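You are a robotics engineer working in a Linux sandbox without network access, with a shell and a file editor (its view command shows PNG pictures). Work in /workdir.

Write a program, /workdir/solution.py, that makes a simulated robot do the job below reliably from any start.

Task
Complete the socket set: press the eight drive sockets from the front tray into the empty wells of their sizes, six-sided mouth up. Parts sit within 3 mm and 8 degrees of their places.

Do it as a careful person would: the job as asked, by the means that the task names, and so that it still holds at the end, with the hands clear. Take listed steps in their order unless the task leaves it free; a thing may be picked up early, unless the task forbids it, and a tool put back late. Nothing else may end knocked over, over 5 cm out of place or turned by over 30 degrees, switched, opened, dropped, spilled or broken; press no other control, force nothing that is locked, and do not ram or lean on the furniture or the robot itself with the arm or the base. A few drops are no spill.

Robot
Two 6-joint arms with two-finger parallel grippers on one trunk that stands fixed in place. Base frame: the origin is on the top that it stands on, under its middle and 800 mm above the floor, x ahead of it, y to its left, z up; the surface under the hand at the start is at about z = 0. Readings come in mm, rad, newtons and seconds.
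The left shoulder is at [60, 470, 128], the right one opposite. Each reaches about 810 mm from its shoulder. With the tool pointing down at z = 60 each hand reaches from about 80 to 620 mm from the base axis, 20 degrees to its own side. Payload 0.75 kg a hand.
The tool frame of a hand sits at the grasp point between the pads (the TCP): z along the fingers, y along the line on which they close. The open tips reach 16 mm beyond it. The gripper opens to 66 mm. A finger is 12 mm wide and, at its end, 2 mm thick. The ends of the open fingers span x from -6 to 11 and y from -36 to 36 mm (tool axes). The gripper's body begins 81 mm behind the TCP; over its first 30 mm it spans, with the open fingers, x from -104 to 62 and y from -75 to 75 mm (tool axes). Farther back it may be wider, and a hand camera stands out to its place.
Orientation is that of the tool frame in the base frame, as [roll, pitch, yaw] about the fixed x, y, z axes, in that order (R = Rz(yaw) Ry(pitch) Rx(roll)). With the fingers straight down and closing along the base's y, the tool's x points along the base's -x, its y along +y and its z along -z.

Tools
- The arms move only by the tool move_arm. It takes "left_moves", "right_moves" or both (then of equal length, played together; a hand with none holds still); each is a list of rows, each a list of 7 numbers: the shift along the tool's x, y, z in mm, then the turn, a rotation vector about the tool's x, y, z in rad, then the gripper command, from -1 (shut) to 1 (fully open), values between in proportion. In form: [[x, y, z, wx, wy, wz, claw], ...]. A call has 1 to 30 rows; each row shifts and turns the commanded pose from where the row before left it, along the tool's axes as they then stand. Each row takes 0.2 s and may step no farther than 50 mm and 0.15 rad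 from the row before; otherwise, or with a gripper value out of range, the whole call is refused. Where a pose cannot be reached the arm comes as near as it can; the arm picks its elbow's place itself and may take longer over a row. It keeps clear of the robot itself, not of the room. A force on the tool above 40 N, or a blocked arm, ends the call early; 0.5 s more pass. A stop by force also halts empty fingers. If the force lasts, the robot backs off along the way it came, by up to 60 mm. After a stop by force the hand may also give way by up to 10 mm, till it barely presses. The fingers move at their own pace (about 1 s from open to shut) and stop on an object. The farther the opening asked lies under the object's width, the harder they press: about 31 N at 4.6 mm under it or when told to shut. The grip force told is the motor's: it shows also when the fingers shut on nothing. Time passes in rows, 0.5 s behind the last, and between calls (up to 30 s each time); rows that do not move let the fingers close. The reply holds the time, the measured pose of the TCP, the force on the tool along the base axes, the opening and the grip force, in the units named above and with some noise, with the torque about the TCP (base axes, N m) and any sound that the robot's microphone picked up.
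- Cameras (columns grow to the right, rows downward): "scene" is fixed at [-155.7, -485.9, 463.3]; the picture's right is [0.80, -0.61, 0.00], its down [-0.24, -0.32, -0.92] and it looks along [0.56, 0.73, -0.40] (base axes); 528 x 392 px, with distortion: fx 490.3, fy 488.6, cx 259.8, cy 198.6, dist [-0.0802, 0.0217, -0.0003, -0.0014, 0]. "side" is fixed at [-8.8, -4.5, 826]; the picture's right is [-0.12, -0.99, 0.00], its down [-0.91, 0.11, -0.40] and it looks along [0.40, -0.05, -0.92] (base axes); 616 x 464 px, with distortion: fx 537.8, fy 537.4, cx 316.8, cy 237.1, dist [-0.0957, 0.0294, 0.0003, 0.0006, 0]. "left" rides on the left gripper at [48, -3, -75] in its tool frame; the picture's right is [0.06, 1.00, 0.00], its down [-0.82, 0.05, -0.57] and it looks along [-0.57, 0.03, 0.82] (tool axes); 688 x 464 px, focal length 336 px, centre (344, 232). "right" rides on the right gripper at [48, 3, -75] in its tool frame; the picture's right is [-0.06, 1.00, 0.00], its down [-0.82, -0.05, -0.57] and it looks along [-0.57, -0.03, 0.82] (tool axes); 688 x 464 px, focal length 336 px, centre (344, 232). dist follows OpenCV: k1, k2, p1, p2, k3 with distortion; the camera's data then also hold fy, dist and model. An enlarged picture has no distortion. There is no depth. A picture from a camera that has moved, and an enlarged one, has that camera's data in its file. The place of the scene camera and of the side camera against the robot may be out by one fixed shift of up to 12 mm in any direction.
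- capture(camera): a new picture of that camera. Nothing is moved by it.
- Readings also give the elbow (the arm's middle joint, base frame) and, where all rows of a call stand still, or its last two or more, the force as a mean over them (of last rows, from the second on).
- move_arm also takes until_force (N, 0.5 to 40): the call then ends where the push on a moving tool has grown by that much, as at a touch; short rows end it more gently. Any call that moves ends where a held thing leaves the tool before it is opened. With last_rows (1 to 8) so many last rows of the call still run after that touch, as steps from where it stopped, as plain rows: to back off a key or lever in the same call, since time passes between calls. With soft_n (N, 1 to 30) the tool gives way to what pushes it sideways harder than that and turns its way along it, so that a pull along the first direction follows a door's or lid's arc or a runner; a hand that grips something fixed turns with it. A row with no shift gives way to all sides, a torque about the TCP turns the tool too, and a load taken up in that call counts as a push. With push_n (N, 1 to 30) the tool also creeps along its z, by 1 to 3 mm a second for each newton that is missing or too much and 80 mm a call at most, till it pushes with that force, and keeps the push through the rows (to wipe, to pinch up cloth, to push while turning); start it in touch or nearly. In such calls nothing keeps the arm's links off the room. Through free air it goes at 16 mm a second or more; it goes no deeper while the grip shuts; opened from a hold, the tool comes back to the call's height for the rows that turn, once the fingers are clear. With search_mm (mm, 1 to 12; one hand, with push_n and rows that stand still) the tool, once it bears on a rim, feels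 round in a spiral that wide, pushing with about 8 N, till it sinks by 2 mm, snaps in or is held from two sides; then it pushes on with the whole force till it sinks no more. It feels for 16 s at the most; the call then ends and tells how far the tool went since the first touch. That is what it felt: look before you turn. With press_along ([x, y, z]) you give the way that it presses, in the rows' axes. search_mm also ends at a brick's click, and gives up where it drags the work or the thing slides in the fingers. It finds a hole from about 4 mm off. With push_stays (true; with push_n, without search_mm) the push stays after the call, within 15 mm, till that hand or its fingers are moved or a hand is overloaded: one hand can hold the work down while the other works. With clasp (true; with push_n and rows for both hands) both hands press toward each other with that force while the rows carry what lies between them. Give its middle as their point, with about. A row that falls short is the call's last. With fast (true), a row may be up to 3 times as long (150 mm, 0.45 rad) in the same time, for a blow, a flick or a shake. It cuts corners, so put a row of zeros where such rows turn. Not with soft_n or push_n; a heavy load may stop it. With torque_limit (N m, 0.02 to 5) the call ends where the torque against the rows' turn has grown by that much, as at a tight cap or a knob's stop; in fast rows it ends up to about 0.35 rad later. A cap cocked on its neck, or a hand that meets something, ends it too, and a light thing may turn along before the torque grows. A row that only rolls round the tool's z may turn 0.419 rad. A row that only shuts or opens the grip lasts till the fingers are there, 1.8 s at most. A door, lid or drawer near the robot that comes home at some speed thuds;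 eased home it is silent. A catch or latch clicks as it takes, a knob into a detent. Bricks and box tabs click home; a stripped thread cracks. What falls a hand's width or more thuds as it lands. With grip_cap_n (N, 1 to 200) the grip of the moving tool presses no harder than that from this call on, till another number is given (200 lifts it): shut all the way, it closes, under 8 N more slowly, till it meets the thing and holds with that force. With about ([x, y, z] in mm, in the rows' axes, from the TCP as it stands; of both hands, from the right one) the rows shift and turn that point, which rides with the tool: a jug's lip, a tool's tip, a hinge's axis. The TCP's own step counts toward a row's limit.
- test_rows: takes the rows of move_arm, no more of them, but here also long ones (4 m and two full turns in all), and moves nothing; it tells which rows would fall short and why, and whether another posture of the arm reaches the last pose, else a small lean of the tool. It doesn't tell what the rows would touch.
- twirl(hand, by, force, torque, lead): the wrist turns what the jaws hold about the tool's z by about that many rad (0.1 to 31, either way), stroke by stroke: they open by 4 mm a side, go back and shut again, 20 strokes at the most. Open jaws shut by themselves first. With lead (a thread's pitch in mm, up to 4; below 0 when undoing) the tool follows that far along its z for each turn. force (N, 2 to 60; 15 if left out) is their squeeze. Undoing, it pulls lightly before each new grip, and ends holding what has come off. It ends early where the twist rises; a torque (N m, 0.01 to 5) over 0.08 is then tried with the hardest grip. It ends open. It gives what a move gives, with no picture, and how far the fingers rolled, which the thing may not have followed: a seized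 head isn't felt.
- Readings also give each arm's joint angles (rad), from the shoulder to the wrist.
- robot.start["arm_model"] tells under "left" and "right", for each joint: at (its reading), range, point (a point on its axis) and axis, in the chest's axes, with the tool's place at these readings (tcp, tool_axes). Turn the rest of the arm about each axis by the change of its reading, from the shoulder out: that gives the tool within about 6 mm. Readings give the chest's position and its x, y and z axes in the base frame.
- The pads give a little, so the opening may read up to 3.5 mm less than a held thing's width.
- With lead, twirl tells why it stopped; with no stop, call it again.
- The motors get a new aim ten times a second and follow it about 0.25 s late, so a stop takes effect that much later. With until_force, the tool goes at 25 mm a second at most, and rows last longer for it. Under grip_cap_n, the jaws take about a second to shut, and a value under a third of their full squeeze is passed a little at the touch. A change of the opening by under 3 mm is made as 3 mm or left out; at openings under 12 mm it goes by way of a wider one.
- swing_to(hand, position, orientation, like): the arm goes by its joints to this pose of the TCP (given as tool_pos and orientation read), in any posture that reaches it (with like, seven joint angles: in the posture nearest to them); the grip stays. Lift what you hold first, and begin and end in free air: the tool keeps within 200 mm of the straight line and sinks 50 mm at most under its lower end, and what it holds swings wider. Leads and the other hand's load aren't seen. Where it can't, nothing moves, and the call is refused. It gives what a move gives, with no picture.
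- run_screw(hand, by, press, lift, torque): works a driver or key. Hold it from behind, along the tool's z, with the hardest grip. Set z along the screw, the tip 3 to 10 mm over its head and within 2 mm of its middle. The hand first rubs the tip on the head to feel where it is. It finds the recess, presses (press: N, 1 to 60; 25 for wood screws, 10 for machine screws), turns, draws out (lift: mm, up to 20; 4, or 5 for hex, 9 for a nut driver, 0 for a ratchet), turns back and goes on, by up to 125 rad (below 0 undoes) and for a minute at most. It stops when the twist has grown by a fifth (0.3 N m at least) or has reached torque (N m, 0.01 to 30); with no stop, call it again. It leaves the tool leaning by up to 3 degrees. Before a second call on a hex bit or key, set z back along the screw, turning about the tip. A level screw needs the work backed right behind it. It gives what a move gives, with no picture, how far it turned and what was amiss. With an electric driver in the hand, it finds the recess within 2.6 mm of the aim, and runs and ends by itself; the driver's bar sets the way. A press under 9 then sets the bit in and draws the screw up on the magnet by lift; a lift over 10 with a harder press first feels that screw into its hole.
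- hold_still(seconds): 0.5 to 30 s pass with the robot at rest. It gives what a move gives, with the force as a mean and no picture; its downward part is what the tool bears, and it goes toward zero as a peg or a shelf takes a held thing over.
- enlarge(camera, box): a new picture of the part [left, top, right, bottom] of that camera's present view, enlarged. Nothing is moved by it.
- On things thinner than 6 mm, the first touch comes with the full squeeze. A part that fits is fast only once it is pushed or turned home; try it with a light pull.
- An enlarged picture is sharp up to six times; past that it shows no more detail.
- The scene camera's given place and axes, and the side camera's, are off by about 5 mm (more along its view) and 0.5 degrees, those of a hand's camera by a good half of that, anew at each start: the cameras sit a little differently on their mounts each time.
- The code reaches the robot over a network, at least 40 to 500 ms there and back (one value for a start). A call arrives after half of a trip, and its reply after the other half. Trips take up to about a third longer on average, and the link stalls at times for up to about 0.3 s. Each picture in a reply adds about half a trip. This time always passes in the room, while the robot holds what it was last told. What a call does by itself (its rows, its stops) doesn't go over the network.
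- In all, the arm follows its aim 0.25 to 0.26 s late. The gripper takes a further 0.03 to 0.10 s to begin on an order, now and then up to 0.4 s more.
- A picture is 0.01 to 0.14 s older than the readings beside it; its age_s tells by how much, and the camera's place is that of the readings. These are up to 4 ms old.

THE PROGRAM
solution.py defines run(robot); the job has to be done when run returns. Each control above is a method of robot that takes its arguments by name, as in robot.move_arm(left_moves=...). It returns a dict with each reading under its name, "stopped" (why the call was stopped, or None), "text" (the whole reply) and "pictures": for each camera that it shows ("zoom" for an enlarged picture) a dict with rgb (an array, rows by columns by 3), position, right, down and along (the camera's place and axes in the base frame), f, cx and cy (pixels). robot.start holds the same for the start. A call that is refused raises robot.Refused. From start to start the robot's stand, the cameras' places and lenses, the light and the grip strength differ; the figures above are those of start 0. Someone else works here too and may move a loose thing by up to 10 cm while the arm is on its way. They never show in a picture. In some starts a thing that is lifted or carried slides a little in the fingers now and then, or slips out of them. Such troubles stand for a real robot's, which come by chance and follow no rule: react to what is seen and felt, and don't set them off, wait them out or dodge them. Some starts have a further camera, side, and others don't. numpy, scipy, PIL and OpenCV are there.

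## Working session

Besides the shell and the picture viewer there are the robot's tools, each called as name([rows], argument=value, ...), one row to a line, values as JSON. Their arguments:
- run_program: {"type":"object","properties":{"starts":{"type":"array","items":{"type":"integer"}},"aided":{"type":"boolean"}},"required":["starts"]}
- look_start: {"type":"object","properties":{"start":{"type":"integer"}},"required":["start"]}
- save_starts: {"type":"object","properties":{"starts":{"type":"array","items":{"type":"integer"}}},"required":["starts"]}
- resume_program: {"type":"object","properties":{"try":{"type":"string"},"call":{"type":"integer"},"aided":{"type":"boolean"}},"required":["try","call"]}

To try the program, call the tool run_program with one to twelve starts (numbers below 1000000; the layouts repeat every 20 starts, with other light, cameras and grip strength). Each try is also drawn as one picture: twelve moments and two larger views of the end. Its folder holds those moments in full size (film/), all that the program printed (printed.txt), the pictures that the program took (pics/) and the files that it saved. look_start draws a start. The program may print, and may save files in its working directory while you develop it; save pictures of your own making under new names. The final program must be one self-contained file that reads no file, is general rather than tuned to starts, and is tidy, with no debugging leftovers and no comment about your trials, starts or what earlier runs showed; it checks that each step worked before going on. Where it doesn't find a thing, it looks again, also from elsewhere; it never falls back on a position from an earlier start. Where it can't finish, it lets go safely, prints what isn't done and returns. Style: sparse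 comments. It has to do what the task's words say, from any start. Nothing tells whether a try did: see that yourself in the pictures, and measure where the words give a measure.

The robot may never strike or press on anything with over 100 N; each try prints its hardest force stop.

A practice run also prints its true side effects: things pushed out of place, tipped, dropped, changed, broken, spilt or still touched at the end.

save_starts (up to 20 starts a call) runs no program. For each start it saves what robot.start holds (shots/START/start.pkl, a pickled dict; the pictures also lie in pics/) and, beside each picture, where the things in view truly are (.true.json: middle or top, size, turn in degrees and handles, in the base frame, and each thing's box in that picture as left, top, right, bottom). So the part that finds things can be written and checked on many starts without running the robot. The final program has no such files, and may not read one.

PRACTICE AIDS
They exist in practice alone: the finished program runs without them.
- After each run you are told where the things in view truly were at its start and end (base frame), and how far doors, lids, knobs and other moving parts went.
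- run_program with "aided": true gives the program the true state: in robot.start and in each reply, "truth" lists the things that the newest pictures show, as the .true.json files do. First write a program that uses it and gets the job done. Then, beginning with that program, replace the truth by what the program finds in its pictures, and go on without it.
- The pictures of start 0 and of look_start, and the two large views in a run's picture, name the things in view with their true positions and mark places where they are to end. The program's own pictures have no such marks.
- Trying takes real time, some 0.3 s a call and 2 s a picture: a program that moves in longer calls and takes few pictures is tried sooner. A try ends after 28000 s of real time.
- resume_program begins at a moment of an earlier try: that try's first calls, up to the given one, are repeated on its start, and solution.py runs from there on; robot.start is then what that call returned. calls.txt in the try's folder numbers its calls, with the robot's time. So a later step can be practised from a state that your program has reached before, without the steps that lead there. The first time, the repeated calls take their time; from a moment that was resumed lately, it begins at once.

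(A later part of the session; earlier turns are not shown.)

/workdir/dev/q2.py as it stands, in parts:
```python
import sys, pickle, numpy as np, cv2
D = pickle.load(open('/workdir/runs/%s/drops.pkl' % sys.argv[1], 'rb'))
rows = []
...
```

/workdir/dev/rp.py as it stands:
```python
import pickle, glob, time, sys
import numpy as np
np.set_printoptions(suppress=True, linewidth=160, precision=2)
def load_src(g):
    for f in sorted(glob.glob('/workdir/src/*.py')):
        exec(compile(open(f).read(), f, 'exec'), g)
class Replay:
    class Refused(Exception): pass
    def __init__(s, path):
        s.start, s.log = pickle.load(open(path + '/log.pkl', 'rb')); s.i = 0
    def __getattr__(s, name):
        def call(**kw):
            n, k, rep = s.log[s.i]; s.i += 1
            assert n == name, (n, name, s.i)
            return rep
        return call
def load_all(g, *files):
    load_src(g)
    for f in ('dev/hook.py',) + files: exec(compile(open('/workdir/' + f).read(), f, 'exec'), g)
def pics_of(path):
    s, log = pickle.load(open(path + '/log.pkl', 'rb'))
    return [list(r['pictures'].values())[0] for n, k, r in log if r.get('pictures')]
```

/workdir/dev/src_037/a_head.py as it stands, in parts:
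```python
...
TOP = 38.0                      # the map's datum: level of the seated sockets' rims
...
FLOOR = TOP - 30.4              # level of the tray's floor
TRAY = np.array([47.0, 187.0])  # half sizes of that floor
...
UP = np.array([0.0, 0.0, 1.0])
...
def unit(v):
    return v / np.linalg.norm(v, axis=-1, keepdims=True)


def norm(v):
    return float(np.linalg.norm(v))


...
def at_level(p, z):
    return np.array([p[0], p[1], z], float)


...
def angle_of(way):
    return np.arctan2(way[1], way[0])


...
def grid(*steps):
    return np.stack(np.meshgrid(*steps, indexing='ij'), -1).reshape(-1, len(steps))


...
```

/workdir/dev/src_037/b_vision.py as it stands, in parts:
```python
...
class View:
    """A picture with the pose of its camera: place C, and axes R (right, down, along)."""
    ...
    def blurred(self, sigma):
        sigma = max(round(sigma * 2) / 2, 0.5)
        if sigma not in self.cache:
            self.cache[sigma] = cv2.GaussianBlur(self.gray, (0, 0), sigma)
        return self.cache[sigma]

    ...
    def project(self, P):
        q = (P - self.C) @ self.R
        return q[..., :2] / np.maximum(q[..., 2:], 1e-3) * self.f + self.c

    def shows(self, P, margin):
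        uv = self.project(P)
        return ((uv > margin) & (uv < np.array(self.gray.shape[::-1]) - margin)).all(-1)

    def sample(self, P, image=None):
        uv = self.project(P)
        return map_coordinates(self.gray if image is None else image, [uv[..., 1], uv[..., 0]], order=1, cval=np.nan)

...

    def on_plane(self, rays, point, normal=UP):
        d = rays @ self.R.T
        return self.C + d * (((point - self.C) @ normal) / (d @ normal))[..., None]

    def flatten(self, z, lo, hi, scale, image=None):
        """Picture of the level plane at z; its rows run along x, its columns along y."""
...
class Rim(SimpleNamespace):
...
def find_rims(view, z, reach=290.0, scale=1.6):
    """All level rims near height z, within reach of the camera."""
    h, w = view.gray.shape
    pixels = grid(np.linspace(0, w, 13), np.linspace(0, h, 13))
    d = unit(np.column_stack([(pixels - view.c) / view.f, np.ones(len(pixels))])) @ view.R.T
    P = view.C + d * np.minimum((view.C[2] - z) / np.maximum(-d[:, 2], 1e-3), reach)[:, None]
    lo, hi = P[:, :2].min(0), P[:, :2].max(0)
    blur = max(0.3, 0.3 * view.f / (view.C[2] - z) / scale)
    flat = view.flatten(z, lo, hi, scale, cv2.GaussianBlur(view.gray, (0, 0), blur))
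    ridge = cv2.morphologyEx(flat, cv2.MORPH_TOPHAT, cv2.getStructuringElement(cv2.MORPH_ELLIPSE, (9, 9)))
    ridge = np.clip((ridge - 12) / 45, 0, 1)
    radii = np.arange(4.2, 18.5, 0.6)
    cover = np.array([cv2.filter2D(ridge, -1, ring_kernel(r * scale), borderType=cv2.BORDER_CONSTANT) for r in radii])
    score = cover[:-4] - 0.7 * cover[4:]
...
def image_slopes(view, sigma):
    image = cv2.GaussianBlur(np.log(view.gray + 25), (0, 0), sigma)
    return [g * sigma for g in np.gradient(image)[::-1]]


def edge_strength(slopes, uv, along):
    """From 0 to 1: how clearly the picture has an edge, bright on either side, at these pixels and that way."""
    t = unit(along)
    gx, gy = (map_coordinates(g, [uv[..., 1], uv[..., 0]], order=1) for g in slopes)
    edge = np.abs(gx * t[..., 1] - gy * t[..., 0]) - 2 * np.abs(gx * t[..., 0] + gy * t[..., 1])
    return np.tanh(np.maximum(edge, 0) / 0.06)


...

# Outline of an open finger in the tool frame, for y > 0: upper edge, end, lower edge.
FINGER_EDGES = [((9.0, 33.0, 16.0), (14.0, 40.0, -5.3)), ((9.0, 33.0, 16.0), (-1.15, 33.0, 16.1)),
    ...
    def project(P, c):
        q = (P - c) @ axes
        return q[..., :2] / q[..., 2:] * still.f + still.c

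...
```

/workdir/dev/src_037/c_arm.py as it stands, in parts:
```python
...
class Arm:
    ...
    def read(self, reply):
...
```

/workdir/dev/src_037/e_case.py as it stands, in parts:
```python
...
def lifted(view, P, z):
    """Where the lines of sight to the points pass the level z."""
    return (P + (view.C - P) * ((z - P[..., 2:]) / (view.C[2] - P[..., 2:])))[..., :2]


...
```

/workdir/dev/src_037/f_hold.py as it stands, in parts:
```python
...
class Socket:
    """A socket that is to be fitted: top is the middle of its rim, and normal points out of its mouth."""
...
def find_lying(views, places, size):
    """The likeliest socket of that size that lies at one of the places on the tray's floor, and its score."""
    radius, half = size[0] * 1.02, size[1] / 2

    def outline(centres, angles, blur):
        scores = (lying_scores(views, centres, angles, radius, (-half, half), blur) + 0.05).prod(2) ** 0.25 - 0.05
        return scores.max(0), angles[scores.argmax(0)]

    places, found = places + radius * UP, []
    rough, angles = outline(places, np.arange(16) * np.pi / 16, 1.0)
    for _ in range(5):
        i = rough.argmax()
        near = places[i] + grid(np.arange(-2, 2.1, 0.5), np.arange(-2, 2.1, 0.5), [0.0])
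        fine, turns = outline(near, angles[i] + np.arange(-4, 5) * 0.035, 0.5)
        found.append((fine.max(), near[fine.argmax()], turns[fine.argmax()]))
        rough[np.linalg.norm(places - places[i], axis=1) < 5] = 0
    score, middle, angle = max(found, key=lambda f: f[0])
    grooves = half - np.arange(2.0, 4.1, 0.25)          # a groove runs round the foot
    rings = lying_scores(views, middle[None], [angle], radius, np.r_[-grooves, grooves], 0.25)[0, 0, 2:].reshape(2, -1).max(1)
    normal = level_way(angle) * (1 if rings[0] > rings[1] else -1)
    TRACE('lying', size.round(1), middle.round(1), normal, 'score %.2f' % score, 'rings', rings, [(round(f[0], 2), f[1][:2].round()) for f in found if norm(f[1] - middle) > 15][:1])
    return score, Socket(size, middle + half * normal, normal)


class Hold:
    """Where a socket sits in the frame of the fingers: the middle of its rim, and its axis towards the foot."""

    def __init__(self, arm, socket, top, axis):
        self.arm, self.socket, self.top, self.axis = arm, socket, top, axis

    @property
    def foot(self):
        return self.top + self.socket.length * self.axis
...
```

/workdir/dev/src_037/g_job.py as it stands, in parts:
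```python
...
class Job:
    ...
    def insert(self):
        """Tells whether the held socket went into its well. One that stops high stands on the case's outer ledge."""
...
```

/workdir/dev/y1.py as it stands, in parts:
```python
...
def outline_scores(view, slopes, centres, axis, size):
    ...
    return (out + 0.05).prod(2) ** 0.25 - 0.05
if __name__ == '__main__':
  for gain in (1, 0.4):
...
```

View /workdir/v/a.png

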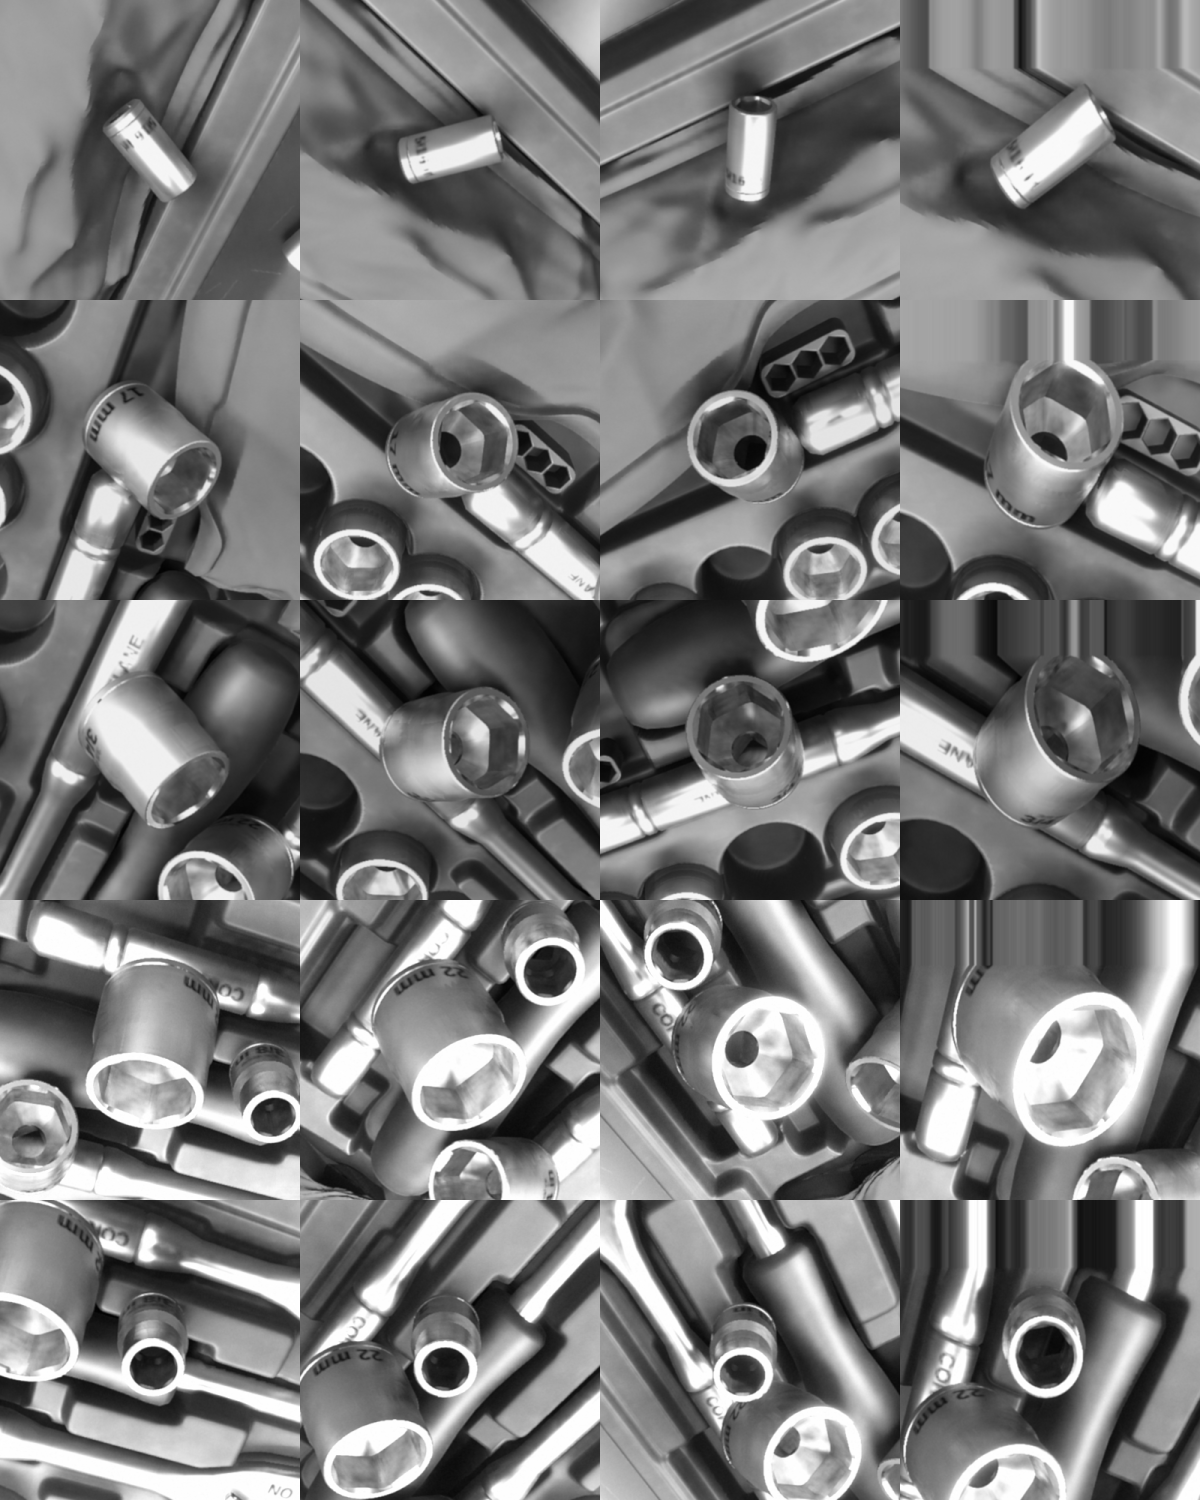

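```bash
cd /workdir && cat > dev/q4.py <<'E'
import sys; sys.path.insert(0, '/workdir/dev')
from rp import *
load_all(globals())
def unpack(d):
    v = View.__new__(View); v.gray = d['gray'].astype(np.float32); v.cache = {}
    v.f, v.c, v.C, v.R, v.arm = d['f'], d['c'], d['C'], d['R'], d['side']
    return v
RUNS = ['038_start25', '039_start20', '041_start24']
def data(run):
    D = pickle.load(open('/workdir/runs/%s/drops.pkl' % run, 'rb'))
    D['first'], D['again'] = [unpack(v) for v in D['first']], [unpack(v) for v in D['again']]
    D['close'] = [(t, c, [unpack(v) for v in vs]) for t, c, vs in D['close']]
    return D
def change_map(pairs, lo, hi, z, known):
    total, count = 0, 0.7
    for old, new, free in pairs:
        a, b = (np.log(cv2.GaussianBlur(v.flatten(z, lo, hi, 1.0, v.blurred(0.7)), (0, 0), 0.8) + 25) for v in (old, new))
        P = np.dstack([*(lo[:, None, None] + np.indices(a.shape)), np.full(a.shape, z)])
        ok = (old.flatten(z, lo, hi, 1.0, free) > 0.99) & (new.flatten(z, lo, hi, 1.0, free) > 0.99) & (np.linalg.norm(P - new.C, axis=2) < 280)
        if ok.sum() < 1000: continue
        b -= np.median((b - a)[ok])
        k = np.ones((3, 3))
        d = np.maximum(np.maximum(b - cv2.dilate(a, k), cv2.erode(a, k) - b), 0)
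        ok &= ~known(new, P)
        total, count = total + ok * np.tanh(d / 0.15), count + ok
    return total, count
if __name__ == '__main__':
    ims = []
    for run in RUNS:
        D = data(run)
        pairs = []
        for side in ('left', 'right'):
            vs = [v for v in D['first'] if v.arm == side]
            m = np.percentile([v.gray for v in vs], 75, axis=0)
            print(run, side, np.percentile(m, [10, 20, 30, 40, 50, 60, 75, 90]).round())
            free = cv2.erode((m > 0.35 * np.percentile(m, 75)).astype(np.float32), np.ones((9, 9)))
            pairs += [(a, b, free) for a, b in zip(D['first'], D['again']) if a.arm == side]
        lo, hi = D['tray'][:2] + [-110, -290], D['tray'][:2] + [270, 290]
        def known(view, P):
            return np.any([np.linalg.norm(lifted(view, P, z) - top[:2], axis=-1) < size[0] + 4 for size, top, w in D['before'] for z in (FLOOR, FLOOR + 10, FLOOR + 20, top[2])], axis=0)
        t0 = time.time()
        best = []
        for z in (32, 40, 48):
            total, count = change_map(pairs, lo, hi, z, known)
            best.append(cv2.GaussianBlur(total, (0, 0), 4) / cv2.GaussianBlur(count, (0, 0), 4))
        S = np.max(best, 0); print('time', time.time() - t0)
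        ii, jj = np.nonzero((S == cv2.dilate(S, np.ones((25, 25)))) & (S > 0.08))
        for k in np.argsort(-S[ii, jj]):
            p = np.r_[lo + [ii[k], jj[k]], (32, 40, 48)[np.argmax([b[ii[k], jj[k]] for b in best])]]
            t, c, _ = min(D['close'], key=lambda x: norm((x[1] - p)[:2]))
            print('  %.2f' % S[ii[k], jj[k]], p.round(), 'n %.1f' % count[ii[k], jj[k]], (p - c).round(), t['size'][0], c[2])
        ims.append(np.hstack([S * 400, count * 40]))
    cv2.imwrite('/workdir/v/a.png', np.vstack([i[:, :1160] for i in ims]).clip(0, 255).astype(np.uint8))
E
python dev/q4.py
```

```text
038_start25 left [ 24.  33.  77. 101. 114. 125. 152. 181.]
038_start25 right [ 31.  45. 114. 147. 167. 191. 220. 247.]
time 33.00130844116211
  0.83 [447.  88.  40.] n 5.7 [13.  8. -7.] 27.0 47.0
  0.82 [371. 191.  32.] n 5.7 [-1.  6. -5.] 21.0 37.0
  0.80 [352. 186.  32.] n 4.7 [-20.   1.  -5.] 21.0 37.0
  0.78 [ 430. -156.   32.] n 3.7 [-11.   1.  -9.] 19.0 41.0
  0.75 [399. 116.  32.] n 5.7 [-26.   2. -16.] 30.0 48.0
  0.64 [ 259. -183.   32.] n 3.7 [-14.   2.  12.] 14.0 20.0
  0.55 [247. 139.  48.] n 2.7 [ 1. 16. 28.] 12.0 20.0
  0.53 [257. -38.  32.] n 1.7 [  6. -54.   9.] 24.0 23.0
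  0.53 [249.  81.  32.] n 3.7 [  3. -42.  12.] 12.0 20.0
  0.48 [ 251. -133.   32.] n 1.7 [-22.  52.  12.] 14.0 20.0
  0.46 [388.  25.  32.] n 6.7 [-46. -55. -15.] 27.0 47.0
  0.39 [224. -79.  32.] n 4.7 [-27. -95.   9.] 24.0 23.0
  0.31 [271. 102.  48.] n 3.7 [ 25. -21.  28.] 12.0 20.0
  0.31 [ 532. -163.   40.] n 2.7 [91. -6. -1.] 19.0 41.0
  0.31 [ 532. -122.   32.] n 3.7 [91. 35. -9.] 19.0 41.0
  0.29 [279. 164.  32.] n 3.7 [33. 41. 12.] 12.0 20.0
  0.28 [ 532. -142.   32.] n 3.7 [91. 15. -9.] 19.0 41.0
  0.27 [247.  -5.  48.] n 2.7 [ -4. -21.  25.] 24.0 23.0
  0.26 [ 532. -194.   40.] n 2.7 [ 91. -37.  -1.] 19.0 41.0
  0.23 [279. -10.  32.] n 3.7 [ 28. -26.   9.] 24.0 23.0
  0.21 [334.  35.  32.] n 3.7 [83. 19.  9.] 24.0 23.0
  0.19 [ 532. -100.   40.] n 1.7 [91. 57. -1.] 19.0 41.0
  0.19 [514. -78.  48.] n 2.7 [73. 79.  7.] 19.0 41.0
  0.19 [532. -79.  40.] n 1.7 [91. 78. -1.] 19.0 41.0
  0.18 [516. -59.  48.] n 1.7 [75. 98.  7.] 19.0 41.0
  0.17 [532. -58.  40.] n 1.7 [91. 99. -1.] 19.0 41.0
  0.17 [532. -38.  40.] n 1.7 [ 91. 119.  -1.] 19.0 41.0
  0.13 [532.  78.  40.] n 1.7 [98. -2. -7.] 27.0 47.0
  0.12 [532.  18.  40.] n 2.7 [ 98. -62.  -7.] 27.0 47.0
  0.12 [532.  98.  40.] n 1.7 [98. 18. -7.] 27.0 47.0
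  0.12 [532.   0.  32.] n 2.7 [ 98. -80. -15.] 27.0 47.0
  0.10 [532.  58.  40.] n 1.7 [ 98. -22.  -7.] 27.0 47.0
  0.09 [415.  10.  32.] n 4.7 [-19. -70. -15.] 27.0 47.0
  0.09 [187. 157.  48.] n 1.7 [-59.  34.  28.] 12.0 20.0
  0.09 [307.  98.  32.] n 4.7 [ 61. -25.  12.] 12.0 20.0
  0.09 [402. -18.  48.] n 4.7 [-32. -98.   1.] 27.0 47.0
  0.08 [532. 251.  40.] n 1.7 [131.  65.  -1.] 17.0 41.0
  0.08 [526. 153.  48.] n 3.7 [101.  39.   0.] 30.0 48.0
  0.08 [395. -71.  32.] n 4.7 [-46.  86.  -9.] 19.0 41.0
  0.08 [ 395. -111.   32.] n 5.7 [-46.  46.  -9.] 19.0 41.0
  0.08 [ 454. -112.   40.] n 4.7 [13. 45. -1.] 19.0 41.0
039_start20 left [ 26.  35.  90. 119. 132. 143. 168. 204.]
039_start20 right [ 29.  43. 115. 144. 159. 182. 206. 227.]
time 42.55584168434143
  0.84 [500.  29.  40.] n 4.7 [-5.  1.  5.] 30.0 35.0
  0.77 [490. -53.  48.] n 4.7 [ 2. -2.  6.] 24.0 42.0
  0.77 [417. 185.  32.] n 3.7 [-13.   5.  -5.] 21.0 37.0
  0.75 [ 515. -153.   32.] n 2.7 [ 8.  4. -3.] 19.0 35.0
  0.75 [440. 187.  32.] n 4.7 [10.  7. -5.] 21.0 37.0
  0.75 [490. 109.  32.] n 2.7 [-15.  13.  -8.] 27.0 40.0
  0.75 [500.  91.  48.] n 2.7 [-5. -5.  8.] 27.0 40.0
  0.72 [ 483. -162.   40.] n 4.7 [-24.  -5.   5.] 19.0 35.0
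  0.69 [296. 141.  32.] n 3.7 [ 3. -0. 12.] 12.0 20.0
  0.67 [ 318. -182.   32.] n 4.7 [-6. -1. 12.] 14.0 20.0
  0.64 [426.  24.  32.] n 4.7 [-79.  -4.  -3.] 30.0 35.0
  0.63 [ 301. -164.   40.] n 3.7 [-23.  17.  20.] 14.0 20.0
  0.59 [309.  57.  32.] n 4.7 [ 16. -84.  12.] 12.0 20.0
  0.58 [443.  21.  32.] n 4.7 [-62.  -7.  -3.] 30.0 35.0
  0.57 [422. 140.  32.] n 3.7 [-6.  1. -4.] 17.0 36.0
  0.53 [439. 138.  40.] n 3.7 [11. -1.  4.] 17.0 36.0
  0.52 [278.  94.  40.] n 3.7 [-15. -47.  20.] 12.0 20.0
  0.51 [314. -38.  32.] n 2.7 [-10. 143.  12.] 14.0 20.0
  0.46 [ 278. -116.   48.] n 3.7 [-46.  65.  28.] 14.0 20.0
  0.46 [ 276. -140.   40.] n 2.7 [-48.  41.  20.] 14.0 20.0
  0.43 [ 307. -127.   32.] n 2.7 [-17.  54.  12.] 14.0 20.0
  0.41 [281. -59.  32.] n 3.7 [-43. 122.  12.] 14.0 20.0
  0.39 [311.  -3.  32.] n 2.7 [  18. -144.   12.] 12.0 20.0
  0.38 [283.  16.  32.] n 2.7 [ -10. -125.   12.] 12.0 20.0
  0.37 [301. -99.  32.] n 2.7 [-23.  82.  12.] 14.0 20.0
  0.34 [332. 126.  32.] n 3.7 [ 39. -15.  12.] 12.0 20.0
  0.30 [326. 171.  40.] n 4.7 [33. 30. 20.] 12.0 20.0
  0.19 [362. 104.  32.] n 2.7 [-66. -35.  -4.] 17.0 36.0
  0.17 [382.  48.  40.] n 4.7 [-46. -91.   4.] 17.0 36.0
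  0.15 [ 589. -173.   32.] n 1.7 [ 82. -16.  -3.] 19.0 35.0
  0.14 [ 589. -189.   40.] n 1.7 [ 82. -32.   5.] 19.0 35.0
  0.13 [589.  49.  32.] n 1.7 [84. 21. -3.] 30.0 35.0
  0.13 [579. 158.  48.] n 2.7 [74. 62.  8.] 27.0 40.0
  0.12 [ 580. -105.   48.] n 2.7 [73. 52. 13.] 19.0 35.0
  0.12 [ 576. -142.   48.] n 2.7 [69. 15. 13.] 19.0 35.0
  0.11 [ 583. -124.   48.] n 2.7 [76. 33. 13.] 19.0 35.0
  0.11 [589. -82.  40.] n 2.7 [101. -31.  -2.] 24.0 42.0
  0.10 [589. 102.  40.] n 2.7 [84.  6.  0.] 27.0 40.0
  0.10 [589. 122.  40.] n 2.7 [84. 26.  0.] 27.0 40.0
  0.10 [589.  79.  32.] n 2.7 [ 84. -17.  -8.] 27.0 40.0
  0.09 [363. -29.  32.] n 4.7 [-125.   22.  -10.] 24.0 42.0
  0.09 [ 360. -178.   32.] n 4.7 [36.  3. 12.] 14.0 20.0
  0.09 [210. 208.  32.] n 2.7 [-83.  67.  12.] 12.0 20.0
  0.08 [221.  48.  40.] n 1.7 [-72. -93.  20.] 12.0 20.0
  0.08 [237. -23.  48.] n 4.7 [ -56. -164.   28.] 12.0 20.0
  0.08 [226. -98.  32.] n 3.7 [-98.  83.  12.] 14.0 20.0
041_start24 left [ 37.  48. 102. 134. 149. 166. 209. 248.]
041_start24 right [ 24.  33.  89. 112. 126. 141. 175. 209.]
time 69.26493763923645
  0.83 [378.  11.  32.] n 5.7 [ -0.  -4. -14.] 30.0 46.0
  0.79 [415. -10.  32.] n 4.7 [ -0.   0. -13.] 27.0 45.0
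  0.75 [351.  10.  32.] n 3.7 [-27.  -5. -14.] 30.0 46.0
  0.72 [ 289. -127.   32.] n 5.7 [-5.  2. 17.] 14.0 15.0
  0.71 [264.  98.  32.] n 3.7 [-8. -3. 14.] 21.0 18.0
  0.71 [409. -81.  32.] n 5.7 [-17.   0.  -3.] 24.0 35.0
  0.71 [432. -79.  32.] n 4.7 [ 6.  2. -3.] 24.0 35.0
  0.71 [ 369. -146.   40.] n 4.7 [ 7. -1.  0.] 12.0 40.0
  0.70 [ 350. -142.   32.] n 3.7 [-12.   3.  -8.] 12.0 40.0
  0.70 [391.  33.  32.] n 6.7 [ 10. -13. -16.] 17.0 48.0
  0.63 [262.  34.  32.] n 2.7 [-10. -67.  14.] 21.0 18.0
  0.61 [247.  57.  32.] n 2.7 [-25. -44.  14.] 21.0 18.0
  0.55 [270. -61.  32.] n 4.7 [-24.  68.  17.] 14.0 15.0
  0.42 [ 258. -159.   32.] n 2.7 [-13.  42.  11.] 19.0 21.0
  0.42 [ 240. -118.   32.] n 3.7 [-54.  11.  17.] 14.0 15.0
  0.38 [354. 118.  48.] n 3.7 [-27.  72.   0.] 17.0 48.0
  0.34 [367. 101.  32.] n 6.7 [-14.  55. -16.] 17.0 48.0
  0.31 [288.  57.  40.] n 4.7 [ 16. -44.  22.] 21.0 18.0
  0.31 [440. 114.  32.] n 4.7 [ 59.  68. -16.] 17.0 48.0
  0.31 [409. 100.  48.] n 4.7 [28. 54.  0.] 17.0 48.0
  0.30 [419. 132.  48.] n 2.7 [38. 86.  0.] 17.0 48.0
  0.27 [539. 121.  48.] n 3.7 [158.  75.   0.] 17.0 48.0
  0.24 [517. 230.  32.] n 1.7 [136. 184. -16.] 17.0 48.0
  0.19 [287. 240.  48.] n 2.7 [ 15. 139.  30.] 21.0 18.0
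  0.18 [385. 225.  48.] n 3.7 [113. 124.  30.] 21.0 18.0
  0.17 [207. -93.  32.] n 2.7 [-87.  36.  17.] 14.0 15.0
  0.16 [406. 228.  32.] n 2.7 [ 25. 182. -16.] 17.0 48.0
  0.15 [352. 148.  48.] n 2.7 [80. 47. 30.] 21.0 18.0
  0.14 [383. 147.  48.] n 5.7 [  2. 101.   0.] 17.0 48.0
  0.12 [477. 180.  48.] n 3.7 [ 96. 134.   0.] 17.0 48.0
  0.12 [190. 115.  40.] n 1.7 [-82.  14.  22.] 21.0 18.0
  0.11 [268. 227.  32.] n 4.7 [ -4. 126.  14.] 21.0 18.0
  0.11 [ 310. -210.   40.] n 3.7 [39. -9. 19.] 19.0 21.0
  0.11 [ 438. -162.   32.] n 4.7 [ 76. -17.  -8.] 12.0 40.0
  0.11 [184. 233.  32.] n 1.7 [-88. 132.  14.] 21.0 18.0
  0.10 [ 194. -143.   32.] n 2.7 [-77.  58.  11.] 19.0 21.0
  0.10 [186. 183.  32.] n 1.7 [-86.  82.  14.] 21.0 18.0
  0.10 [481.  -2.  48.] n 2.7 [66.  8.  3.] 27.0 45.0
  0.10 [186. 160.  32.] n 0.7 [-86.  59.  14.] 21.0 18.0
  0.10 [187. 139.  32.] n 0.7 [-85.  38.  14.] 21.0 18.0
  0.10 [387. 200.  48.] n 5.7 [115.  99.  30.] 21.0 18.0
  0.10 [501. 156.  32.] n 2.7 [120. 110. -16.] 17.0 48.0
  0.09 [423. 155.  48.] n 3.7 [ 42. 109.   0.] 17.0 48.0
  0.09 [550. 184.  48.] n 2.7 [169. 138.   0.] 17.0 48.0
  0.08 [475. 222.  40.] n 2.7 [ 94. 176.  -8.] 17.0 48.0
```

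View /workdir/v/a.png

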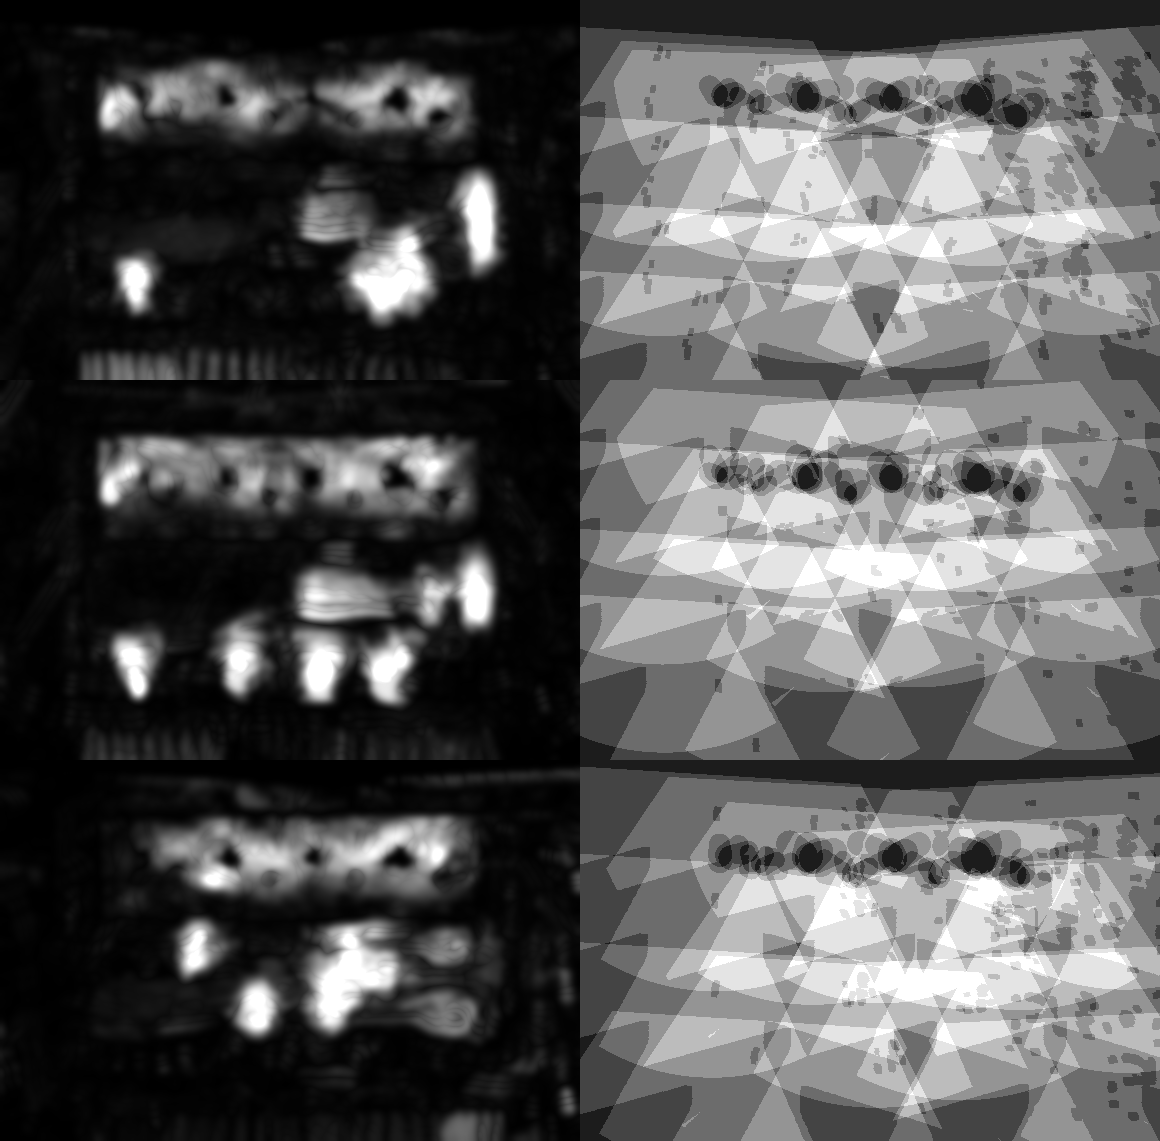

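```bash
cd /workdir && cat > dev/q5.py <<'E'
import sys; sys.path.insert(0, '/workdir/dev')
from q4 import *
def curves(view, centres, axes, radius, half):
    sight = view.C - centres
    axes = (axes * np.sign((sight * axes).sum(1))[:, None])[:, None]
    side = unit(np.cross(sight[:, None], axes))
    line, a = np.linspace(-0.9, 0.9, 8)[:, None] * half * axes, np.linspace(0.35, np.pi - 0.35, 8)[:, None]
    arc = radius * (np.cos(a) * side + np.sin(a) * np.cross(axes, side))
    return centres[:, None, None] + np.stack([line + radius * side, line - radius * side, arc - half * axes, arc + half * axes, half * axes - arc], 1)
def fit(views, guess, size, seed=0, N=120000, span=22, blurs=(1.3, 1.0, 0.8, 0.6, 0.5, 0.4, 0.4)):
    rng = np.random.default_rng(seed)
    centres = at_level(guess, 41) + rng.uniform(-1, 1, (N, 3)) * [span, span, 12]
    axes = unit(rng.normal(size=(N, 3)))
    for k, blur in enumerate(blurs):
        total = 0
        for view in views:
            slopes = image_slopes(view, blur * view.f / norm(guess - view.C))
            parts = []
            for i in range(0, len(centres), 10000):
                uv = view.project(curves(view, centres[i:i + 10000], axes[i:i + 10000], size[0] * 1.03, size[1] / 2))
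                parts.append(edge_strength(slopes, uv, np.gradient(uv, axis=2)).mean(2))
            total = total + np.vstack(parts) / len(views)
        score = (total + 0.05).prod(1) ** 0.2 - 0.05
        best = np.argsort(-score)[:max(1000 >> k, 30)]
        result = score[best[0]], centres[best[0]], axes[best[0]]
        n = 20
        jit = rng.normal(size=(len(best), n, 6)) * blur; jit[:, 0] = 0; jit = jit.reshape(-1, 6)
        centres, axes = np.repeat(centres[best], n, 0) + 0.9 * jit[:, :3], unit(np.repeat(axes[best], n, 0) + 0.08 * jit[:, 3:])
    return result
SIZES = {30: (14.15, 30), 27: (12.4, 30), 24: (11.25, 30), 21: (9.65, 27), 19: (8.95, 27), 17: (6.95, 27), 14: (7.05, 25), 12: (5.8, 25)}
if __name__ == '__main__':
    rng = np.random.default_rng(1)
    for run in RUNS:
        D = data(run)
        for t, c, vs in D['close']:
            if c[2] < 28: continue
            t0 = time.time()
            guess = c + np.r_[rng.uniform(-12, 12, 2), 0]
            s, p, a = fit(vs[:3], guess, SIZES[t['size'][0]])
            print(run, t['size'][0], 'score %.2f' % s, (p - c).round(1), 'tilt %.0f true %d' % (np.degrees(np.arccos(abs(a[2]))), t['tilt']), 'yaw %.0f' % np.degrees(angle_of(a * np.sign(a[2]))), t['yaw'], '%.0fs' % (time.time() - t0), flush=True)
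E
python dev/q5.py
```

```text
038_start25 19.0 score 0.67 [ 16.8  25.1 -13.5] tilt 21 true 0 yaw -158 30.0 22s
038_start25 27.0 score 0.60 [ 0.6 -1.   0.2] tilt 84 true 96 yaw -146 -59.0 25s
038_start25 30.0 score 0.54 [ 0.9 -1.6 -1. ] tilt 81 true 97 yaw 150 63.0 25s
038_start25 21.0 score 0.53 [ 1.8 -0.2  1.2] tilt 87 true 92 yaw 8 91.0 23s
038_start25 17.0 score 0.52 [ 3.4 -1.3 -1.1] tilt 4 true 0 yaw 155 138.0 23s
039_start20 19.0 score 0.62 [-0.2 -0.1 -0.2] tilt 69 true 112 yaw -151 24.0 26s
039_start20 24.0 score 0.71 [ 0.6  0.3 -0.6] tilt 1 true 0 yaw -54 46.0 24s
039_start20 30.0 score 0.63 [ 0.9  0.4 -0.8] tilt 47 true 45 yaw -2 -69.0 25s
039_start20 27.0 score 0.69 [ 0.5 -0.2 -0.5] tilt 50 true 48 yaw 100 -100.0 25s
039_start20 17.0 score 0.62 [ 1.5  0.1 -0.1] tilt 79 true 99 yaw 0 -97.0 21s
039_start20 21.0 score 0.50 [ -2.9 -18.4  -2.3] tilt 65 true 92 yaw -84 104.0 23s
041_start24 12.0 score 0.72 [0.  0.3 0. ] tilt 85 true 85 yaw 150 59.0 20s
041_start24 24.0 score 0.70 [-0.1 -0.4  0.2] tilt 39 true 38 yaw 180 65.0 23s
041_start24 27.0 score 0.55 [-1.  -0.  -0.7] tilt 46 true 45 yaw 178 -63.0 23s
041_start24 30.0 score 0.62 [-0.8  0.7 -0.7] tilt 26 true 27 yaw -0 -131.0 23s
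041_start24 17.0 score 0.59 [-0.9 -0.2 -1.2] tilt 0 true 0 yaw -175 122.0 22s
```

```bash
cd /workdir && cp -r src dev/src_041 && python - <<'E'
import re
def sub(path, a, b, n=1):
    s = open(path).read(); assert s.count(a) == n, (path, a, s.count(a)); open(path, 'w').write(s.replace(a, b))
sub('src/b_vision.py', '''    def on_plane(self, rays, point, normal=UP):''', '''    def through(self, pixels):
        return unit(np.column_stack([(pixels - self.c) / self.f, np.ones(len(pixels))]))

    def on_plane(self, rays, point, normal=UP):''')
sub('src/b_vision.py', '''    pixels = grid(np.linspace(0, w, 13), np.linspace(0, h, 13))
    d = unit(np.column_stack([(pixels - view.c) / view.f, np.ones(len(pixels))])) @ view.R.T
''', '''    d = view.through(grid(np.linspace(0, w, 13), np.linspace(0, h, 13))) @ view.R.T
''')
sub('src/b_vision.py', '''# Outline of an open finger''', '''def differences(old, new, free):
    """Where a picture differs from an older one from nearly the same place, and where the two can be compared."""
    shape, block = new.gray.shape, np.ones((3, 3))
    P = new.on_plane(new.through(grid(*map(np.arange, shape))[:, ::-1]), TOP * UP).reshape(*shape, 3)
    a, b = (np.log(image + 25) for image in (np.nan_to_num(old.sample(P, old.blurred(1))), new.blurred(1)))
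    ok = cv2.erode(free * (old.sample(P, free) > 0.99), np.ones((9, 9)))
    b -= np.median((b - a)[ok > 0])
    excess = np.maximum(np.maximum(b - cv2.dilate(a, block), cv2.erode(a, block) - b), 0)
    return [cv2.GaussianBlur(image, (0, 0), 6) for image in (ok * np.tanh(excess / 0.15), ok)]


# Outline of an open finger''')
sub('src/f_hold.py', '''class Hold:''', '''def outline_scores(view, slopes, centres, axes, radius, half):
    """How clearly a picture shows the two sides of cylinders, and the three half rings of their ends in sight."""
    sight = view.C - centres
    axes = (axes * np.sign((sight * axes).sum(1, keepdims=True)))[:, None]
    side = unit(np.cross(sight[:, None], axes))
    line, a = np.linspace(-0.9, 0.9, 8)[:, None] * half * axes, np.linspace(0.35, np.pi - 0.35, 8)[:, None]
    arc = radius * (np.cos(a) * side + np.sin(a) * np.cross(axes, side))
    curves = [line + radius * side, line - radius * side, arc - half * axes, arc + half * axes, half * axes - arc]
    uv = view.project(centres[:, None, None] + np.stack(curves, 1))
    return edge_strength(slopes, uv, np.gradient(uv, axis=2)).mean(2)


def find_tumbled(views, places, size):
    """The likeliest socket of that size at any slant about one of the places, and its score."""
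    rng = np.random.default_rng(0)
    centres = rng.choice(places, 100000) + rng.uniform(-2, 2, (100000, 3))
    axes = unit(rng.normal(size=centres.shape))
    for k, blur in enumerate((1.3, 1.0, 0.8, 0.6, 0.5, 0.4, 0.3)):
        if k:
            jitter = blur * rng.normal(size=(2, 20, len(centres), 3)) * (np.arange(20) > 0)[:, None, None]
            centres, axes = (centres + jitter[0]).reshape(-1, 3), unit(axes + 0.09 * jitter[1]).reshape(-1, 3)
        parts = 0
        for view in views:
            slopes = image_slopes(view, blur * view.f / norm(places[0] - view.C))
            parts = parts + np.vstack([outline_scores(view, slopes, centres[i:i + 5000], axes[i:i + 5000], 1.03 * size[0], size[1] / 2)
                                       for i in range(0, len(centres), 5000)])
        scores = (parts / len(views) + 0.05).prod(1) ** 0.2 - 0.05
        best = np.argsort(-scores)[:max(1000 >> k, 30)]
        centres, axes = centres[best], axes[best]
    normal = axes[0] * np.sign(axes[0, 2])
    return scores.max(), Socket(size, centres[0] + size[1] / 2 * normal, normal)


class Hold:''')
E
cat > dev/q6.py <<'E'
import sys; sys.path.insert(0, '/workdir/dev')
from q4 import *
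from q5 import SIZES
for run in RUNS:
    D = data(run); t0 = time.time()
    local = grid(np.arange(-110, 270, 4.0), np.arange(-290, 291, 4.0), np.arange(8, 57, 4.0))
    places = local + at_level(D['tray'], 0)
    seated = D['seated']
    inside = (np.abs(local[:, 1]) < 250) & (local[:, 0] > -85)
    keep = (np.abs(local[:, :2]) > TRAY + 5).any(1) & ~(inside & (local[:, 2] < 28))
    places = places[keep]
    places = places[np.all([np.hypot(np.maximum(np.linalg.norm((places - p)[:, :2], axis=1) - r, 0), np.maximum(places[:, 2] - TOP, 0)) > 4 for p, r in seated], axis=0)]
    total, count = 0, 0.7
    for side in ('left', 'right'):
        m = np.percentile([v.gray for v in D['first'] if v.arm == side], 75, axis=0)
        free = (m > 0.35 * np.percentile(m, 75)).astype(float)
        for old, new in zip(D['first'], D['again']):
            if old.arm != side: continue
            d, ok = (np.nan_to_num(new.sample(places, im)) for im in differences(old, new, free))
            near = np.linalg.norm(places - new.C, axis=1) < 280
            total, count = total + d * near, count + ok * near
    votes = total / count
    print(run, len(places), '%.0fs' % (time.time() - t0))
    left = votes.copy()
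    for _ in range(12):
        i = left.argmax()
        if left[i] < 0.3: break
        near = np.linalg.norm((places - places[i])[:, :2], axis=1) < 30
        cloud = places[near & (votes > 0.7 * left[i])]
        t, c, vs = min(D['close'], key=lambda x: norm((x[1] - places[i])[:2]))
        msg = '  %.2f %s n=%d nearest %d %s  vote at truth %.2f' % (left[i], places[i].round(), len(cloud), t['size'][0], (places[i] - c).round(), votes[np.linalg.norm(places - c, axis=1).argmin()])
        left[near] = 0
        if all(v.shows(places[i], 60) for v in vs[:3]) and len(sys.argv) > 1:
            s, so = find_tumbled(vs[:3], cloud, SIZES[t['size'][0]])
            msg += ' | score %.2f %s tilt %.0f true %d' % (s, (so.middle - c).round(1), np.degrees(np.arccos(so.normal[2])), t['tilt'])
        print(msg, flush=True)
E
python dev/q6.py 1
```

```text
038_start25 101809 10s
  0.86 [445.  88.  36.] n=598 nearest 27 [ 11.   8. -11.]  vote at truth 0.75 | score 0.60 [ 0.4 -0.7 -0.1] tilt 84 true 96
  0.84 [369. 192.  28.] n=427 nearest 21 [-3.  7. -9.]  vote at truth 0.75 | score 0.50 [ 2.1 -0.3  0.7] tilt 88 true 92
  0.78 [ 437. -156.   28.] n=240 nearest 19 [ -4.   1. -13.]  vote at truth 0.70 | score 0.68 [-0.3 -0.4 -0.8] tilt 0 true 0
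  0.78 [425. 112.  56.] n=841 nearest 30 [-0. -2.  8.]  vote at truth 0.73 | score 0.51 [ 1.  -1.3 -0.3] tilt 83 true 97
  0.71 [401. 192.  36.] n=374 nearest 17 [-0.  6. -5.]  vote at truth 0.67 | score 0.49 [-27.2  -0.1  -1.6] tilt 90 true 0
  0.70 [393. 116.  40.] n=405 nearest 30 [-32.   2.  -8.]  vote at truth 0.73 | score 0.51 [ 1.  -1.1 -0.2] tilt 83 true 97
  0.64 [337. 188.  48.] n=358 nearest 21 [-35.   3.  11.]  vote at truth 0.75 | score 0.33 [-23.1  -2.8  -4. ] tilt 81 true 92
  0.61 [389.  24.  28.] n=54 nearest 27 [-45. -56. -19.]  vote at truth 0.75
  0.58 [413.  84.  56.] n=821 nearest 27 [-21.   4.   9.]  vote at truth 0.75 | score 0.60 [ 0.7 -1.1  0.2] tilt 84 true 96
  0.51 [433.  60.  36.] n=437 nearest 27 [ -1. -20. -11.]  vote at truth 0.75 | score 0.60 [ 0.5 -0.7  0.1] tilt 85 true 96
  0.46 [389.  56.  28.] n=273 nearest 27 [-45. -24. -19.]  vote at truth 0.75
  0.39 [357.  20.  48.] n=503 nearest 27 [-77. -60.   1.]  vote at truth 0.75
039_start20 101789 6s
  0.85 [502.  25.  36.] n=374 nearest 30 [-3. -3.  1.]  vote at truth 0.81 | score 0.62 [ 0.4  0.2 -0. ] tilt 46 true 45
  0.78 [438. 181.  40.] n=338 nearest 21 [8. 1. 3.]  vote at truth 0.70 | score 0.56 [1.7 0.3 0.5] tilt 88 true 92
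  0.77 [494. -51.  44.] n=274 nearest 24 [ 6. -0.  2.]  vote at truth 0.65 | score 0.70 [ 0.4  0.8 -1. ] tilt 1 true 0
  0.76 [498.  93.  44.] n=373 nearest 27 [-7. -3.  4.]  vote at truth 0.58 | score 0.68 [ 1.  -0.5 -0.8] tilt 49 true 48
  0.74 [ 514. -155.   32.] n=270 nearest 19 [ 7.  2. -3.]  vote at truth 0.70 | score 0.60 [-0.2 -0.2  0.1] tilt 70 true 112
  0.72 [426.  25.  32.] n=307 nearest 30 [-79.  -3.  -3.]  vote at truth 0.81
  0.71 [406. 185.  32.] n=387 nearest 21 [-24.   5.  -5.]  vote at truth 0.70 | score 0.56 [1.6 0.4 0.5] tilt 88 true 92
  0.69 [ 482. -163.   40.] n=344 nearest 19 [-25.  -6.   5.]  vote at truth 0.70 | score 0.61 [ 0.1 -0.2 -0.5] tilt 71 true 112
  0.62 [426. 145.  28.] n=284 nearest 17 [-2.  6. -8.]  vote at truth 0.55 | score 0.59 [1.3 0.2 0.1] tilt 78 true 99
  0.58 [426.  57.  36.] n=547 nearest 17 [ -2. -82.   0.]  vote at truth 0.55
  0.57 [470.  25.  56.] n=476 nearest 30 [-35.  -3.  21.]  vote at truth 0.81 | score 0.45 [-3.6  7.7  9.5] tilt 50 true 45
  0.50 [462. -55.  44.] n=430 nearest 24 [-26.  -4.   2.]  vote at truth 0.65 | score 0.69 [ 0.5  0.1 -0.1] tilt 1 true 0
041_start24 101709 6s
  0.81 [414. -11.  32.] n=557 nearest 27 [ -1.  -1. -13.]  vote at truth 0.77 | score 0.52 [-1.  -0.1 -0.4] tilt 45 true 45
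  0.80 [374.   9.  36.] n=884 nearest 30 [ -4.  -6. -10.]  vote at truth 0.67 | score 0.59 [-0.8  0.8 -0.6] tilt 27 true 27
  0.76 [ 370. -143.   28.] n=172 nearest 12 [  8.   2. -12.]  vote at truth 0.61 | score 0.71 [-0.3  0.1  0.2] tilt 85 true 85
  0.74 [406. -79.  36.] n=362 nearest 24 [-20.   2.   1.]  vote at truth 0.68 | score 0.68 [-0.1 -0.4  0.6] tilt 39 true 38
  0.70 [390.  37.  32.] n=663 nearest 17 [  9.  -9. -16.]  vote at truth 0.54 | score 0.56 [-1.4  0.2 -0.7] tilt 1 true 0
  0.68 [438. -79.  28.] n=324 nearest 24 [12.  2. -7.]  vote at truth 0.68 | score 0.67 [-0.1 -0.3  0.5] tilt 38 true 38
  0.66 [342.   9.  44.] n=424 nearest 30 [-36.  -6.  -2.]  vote at truth 0.67
  0.52 [362.  49.  56.] n=603 nearest 17 [-19.   3.   8.]  vote at truth 0.54 | score 0.59 [-1.6  0.  -0.4] tilt 1 true 0
  0.51 [370. -23.  56.] n=511 nearest 30 [ -8. -38.  10.]  vote at truth 0.67
  0.50 [ 338. -139.   44.] n=314 nearest 12 [-24.   6.   4.]  vote at truth 0.61 | score 0.72 [-0.2  0.  -0.1] tilt 84 true 85
  0.45 [226. 105.  56.] n=12 nearest 21 [-46.   4.  38.]  vote at truth 0.01
  0.37 [362. 105.  36.] n=259 nearest 17 [-19.  59. -12.]  vote at truth 0.54
```

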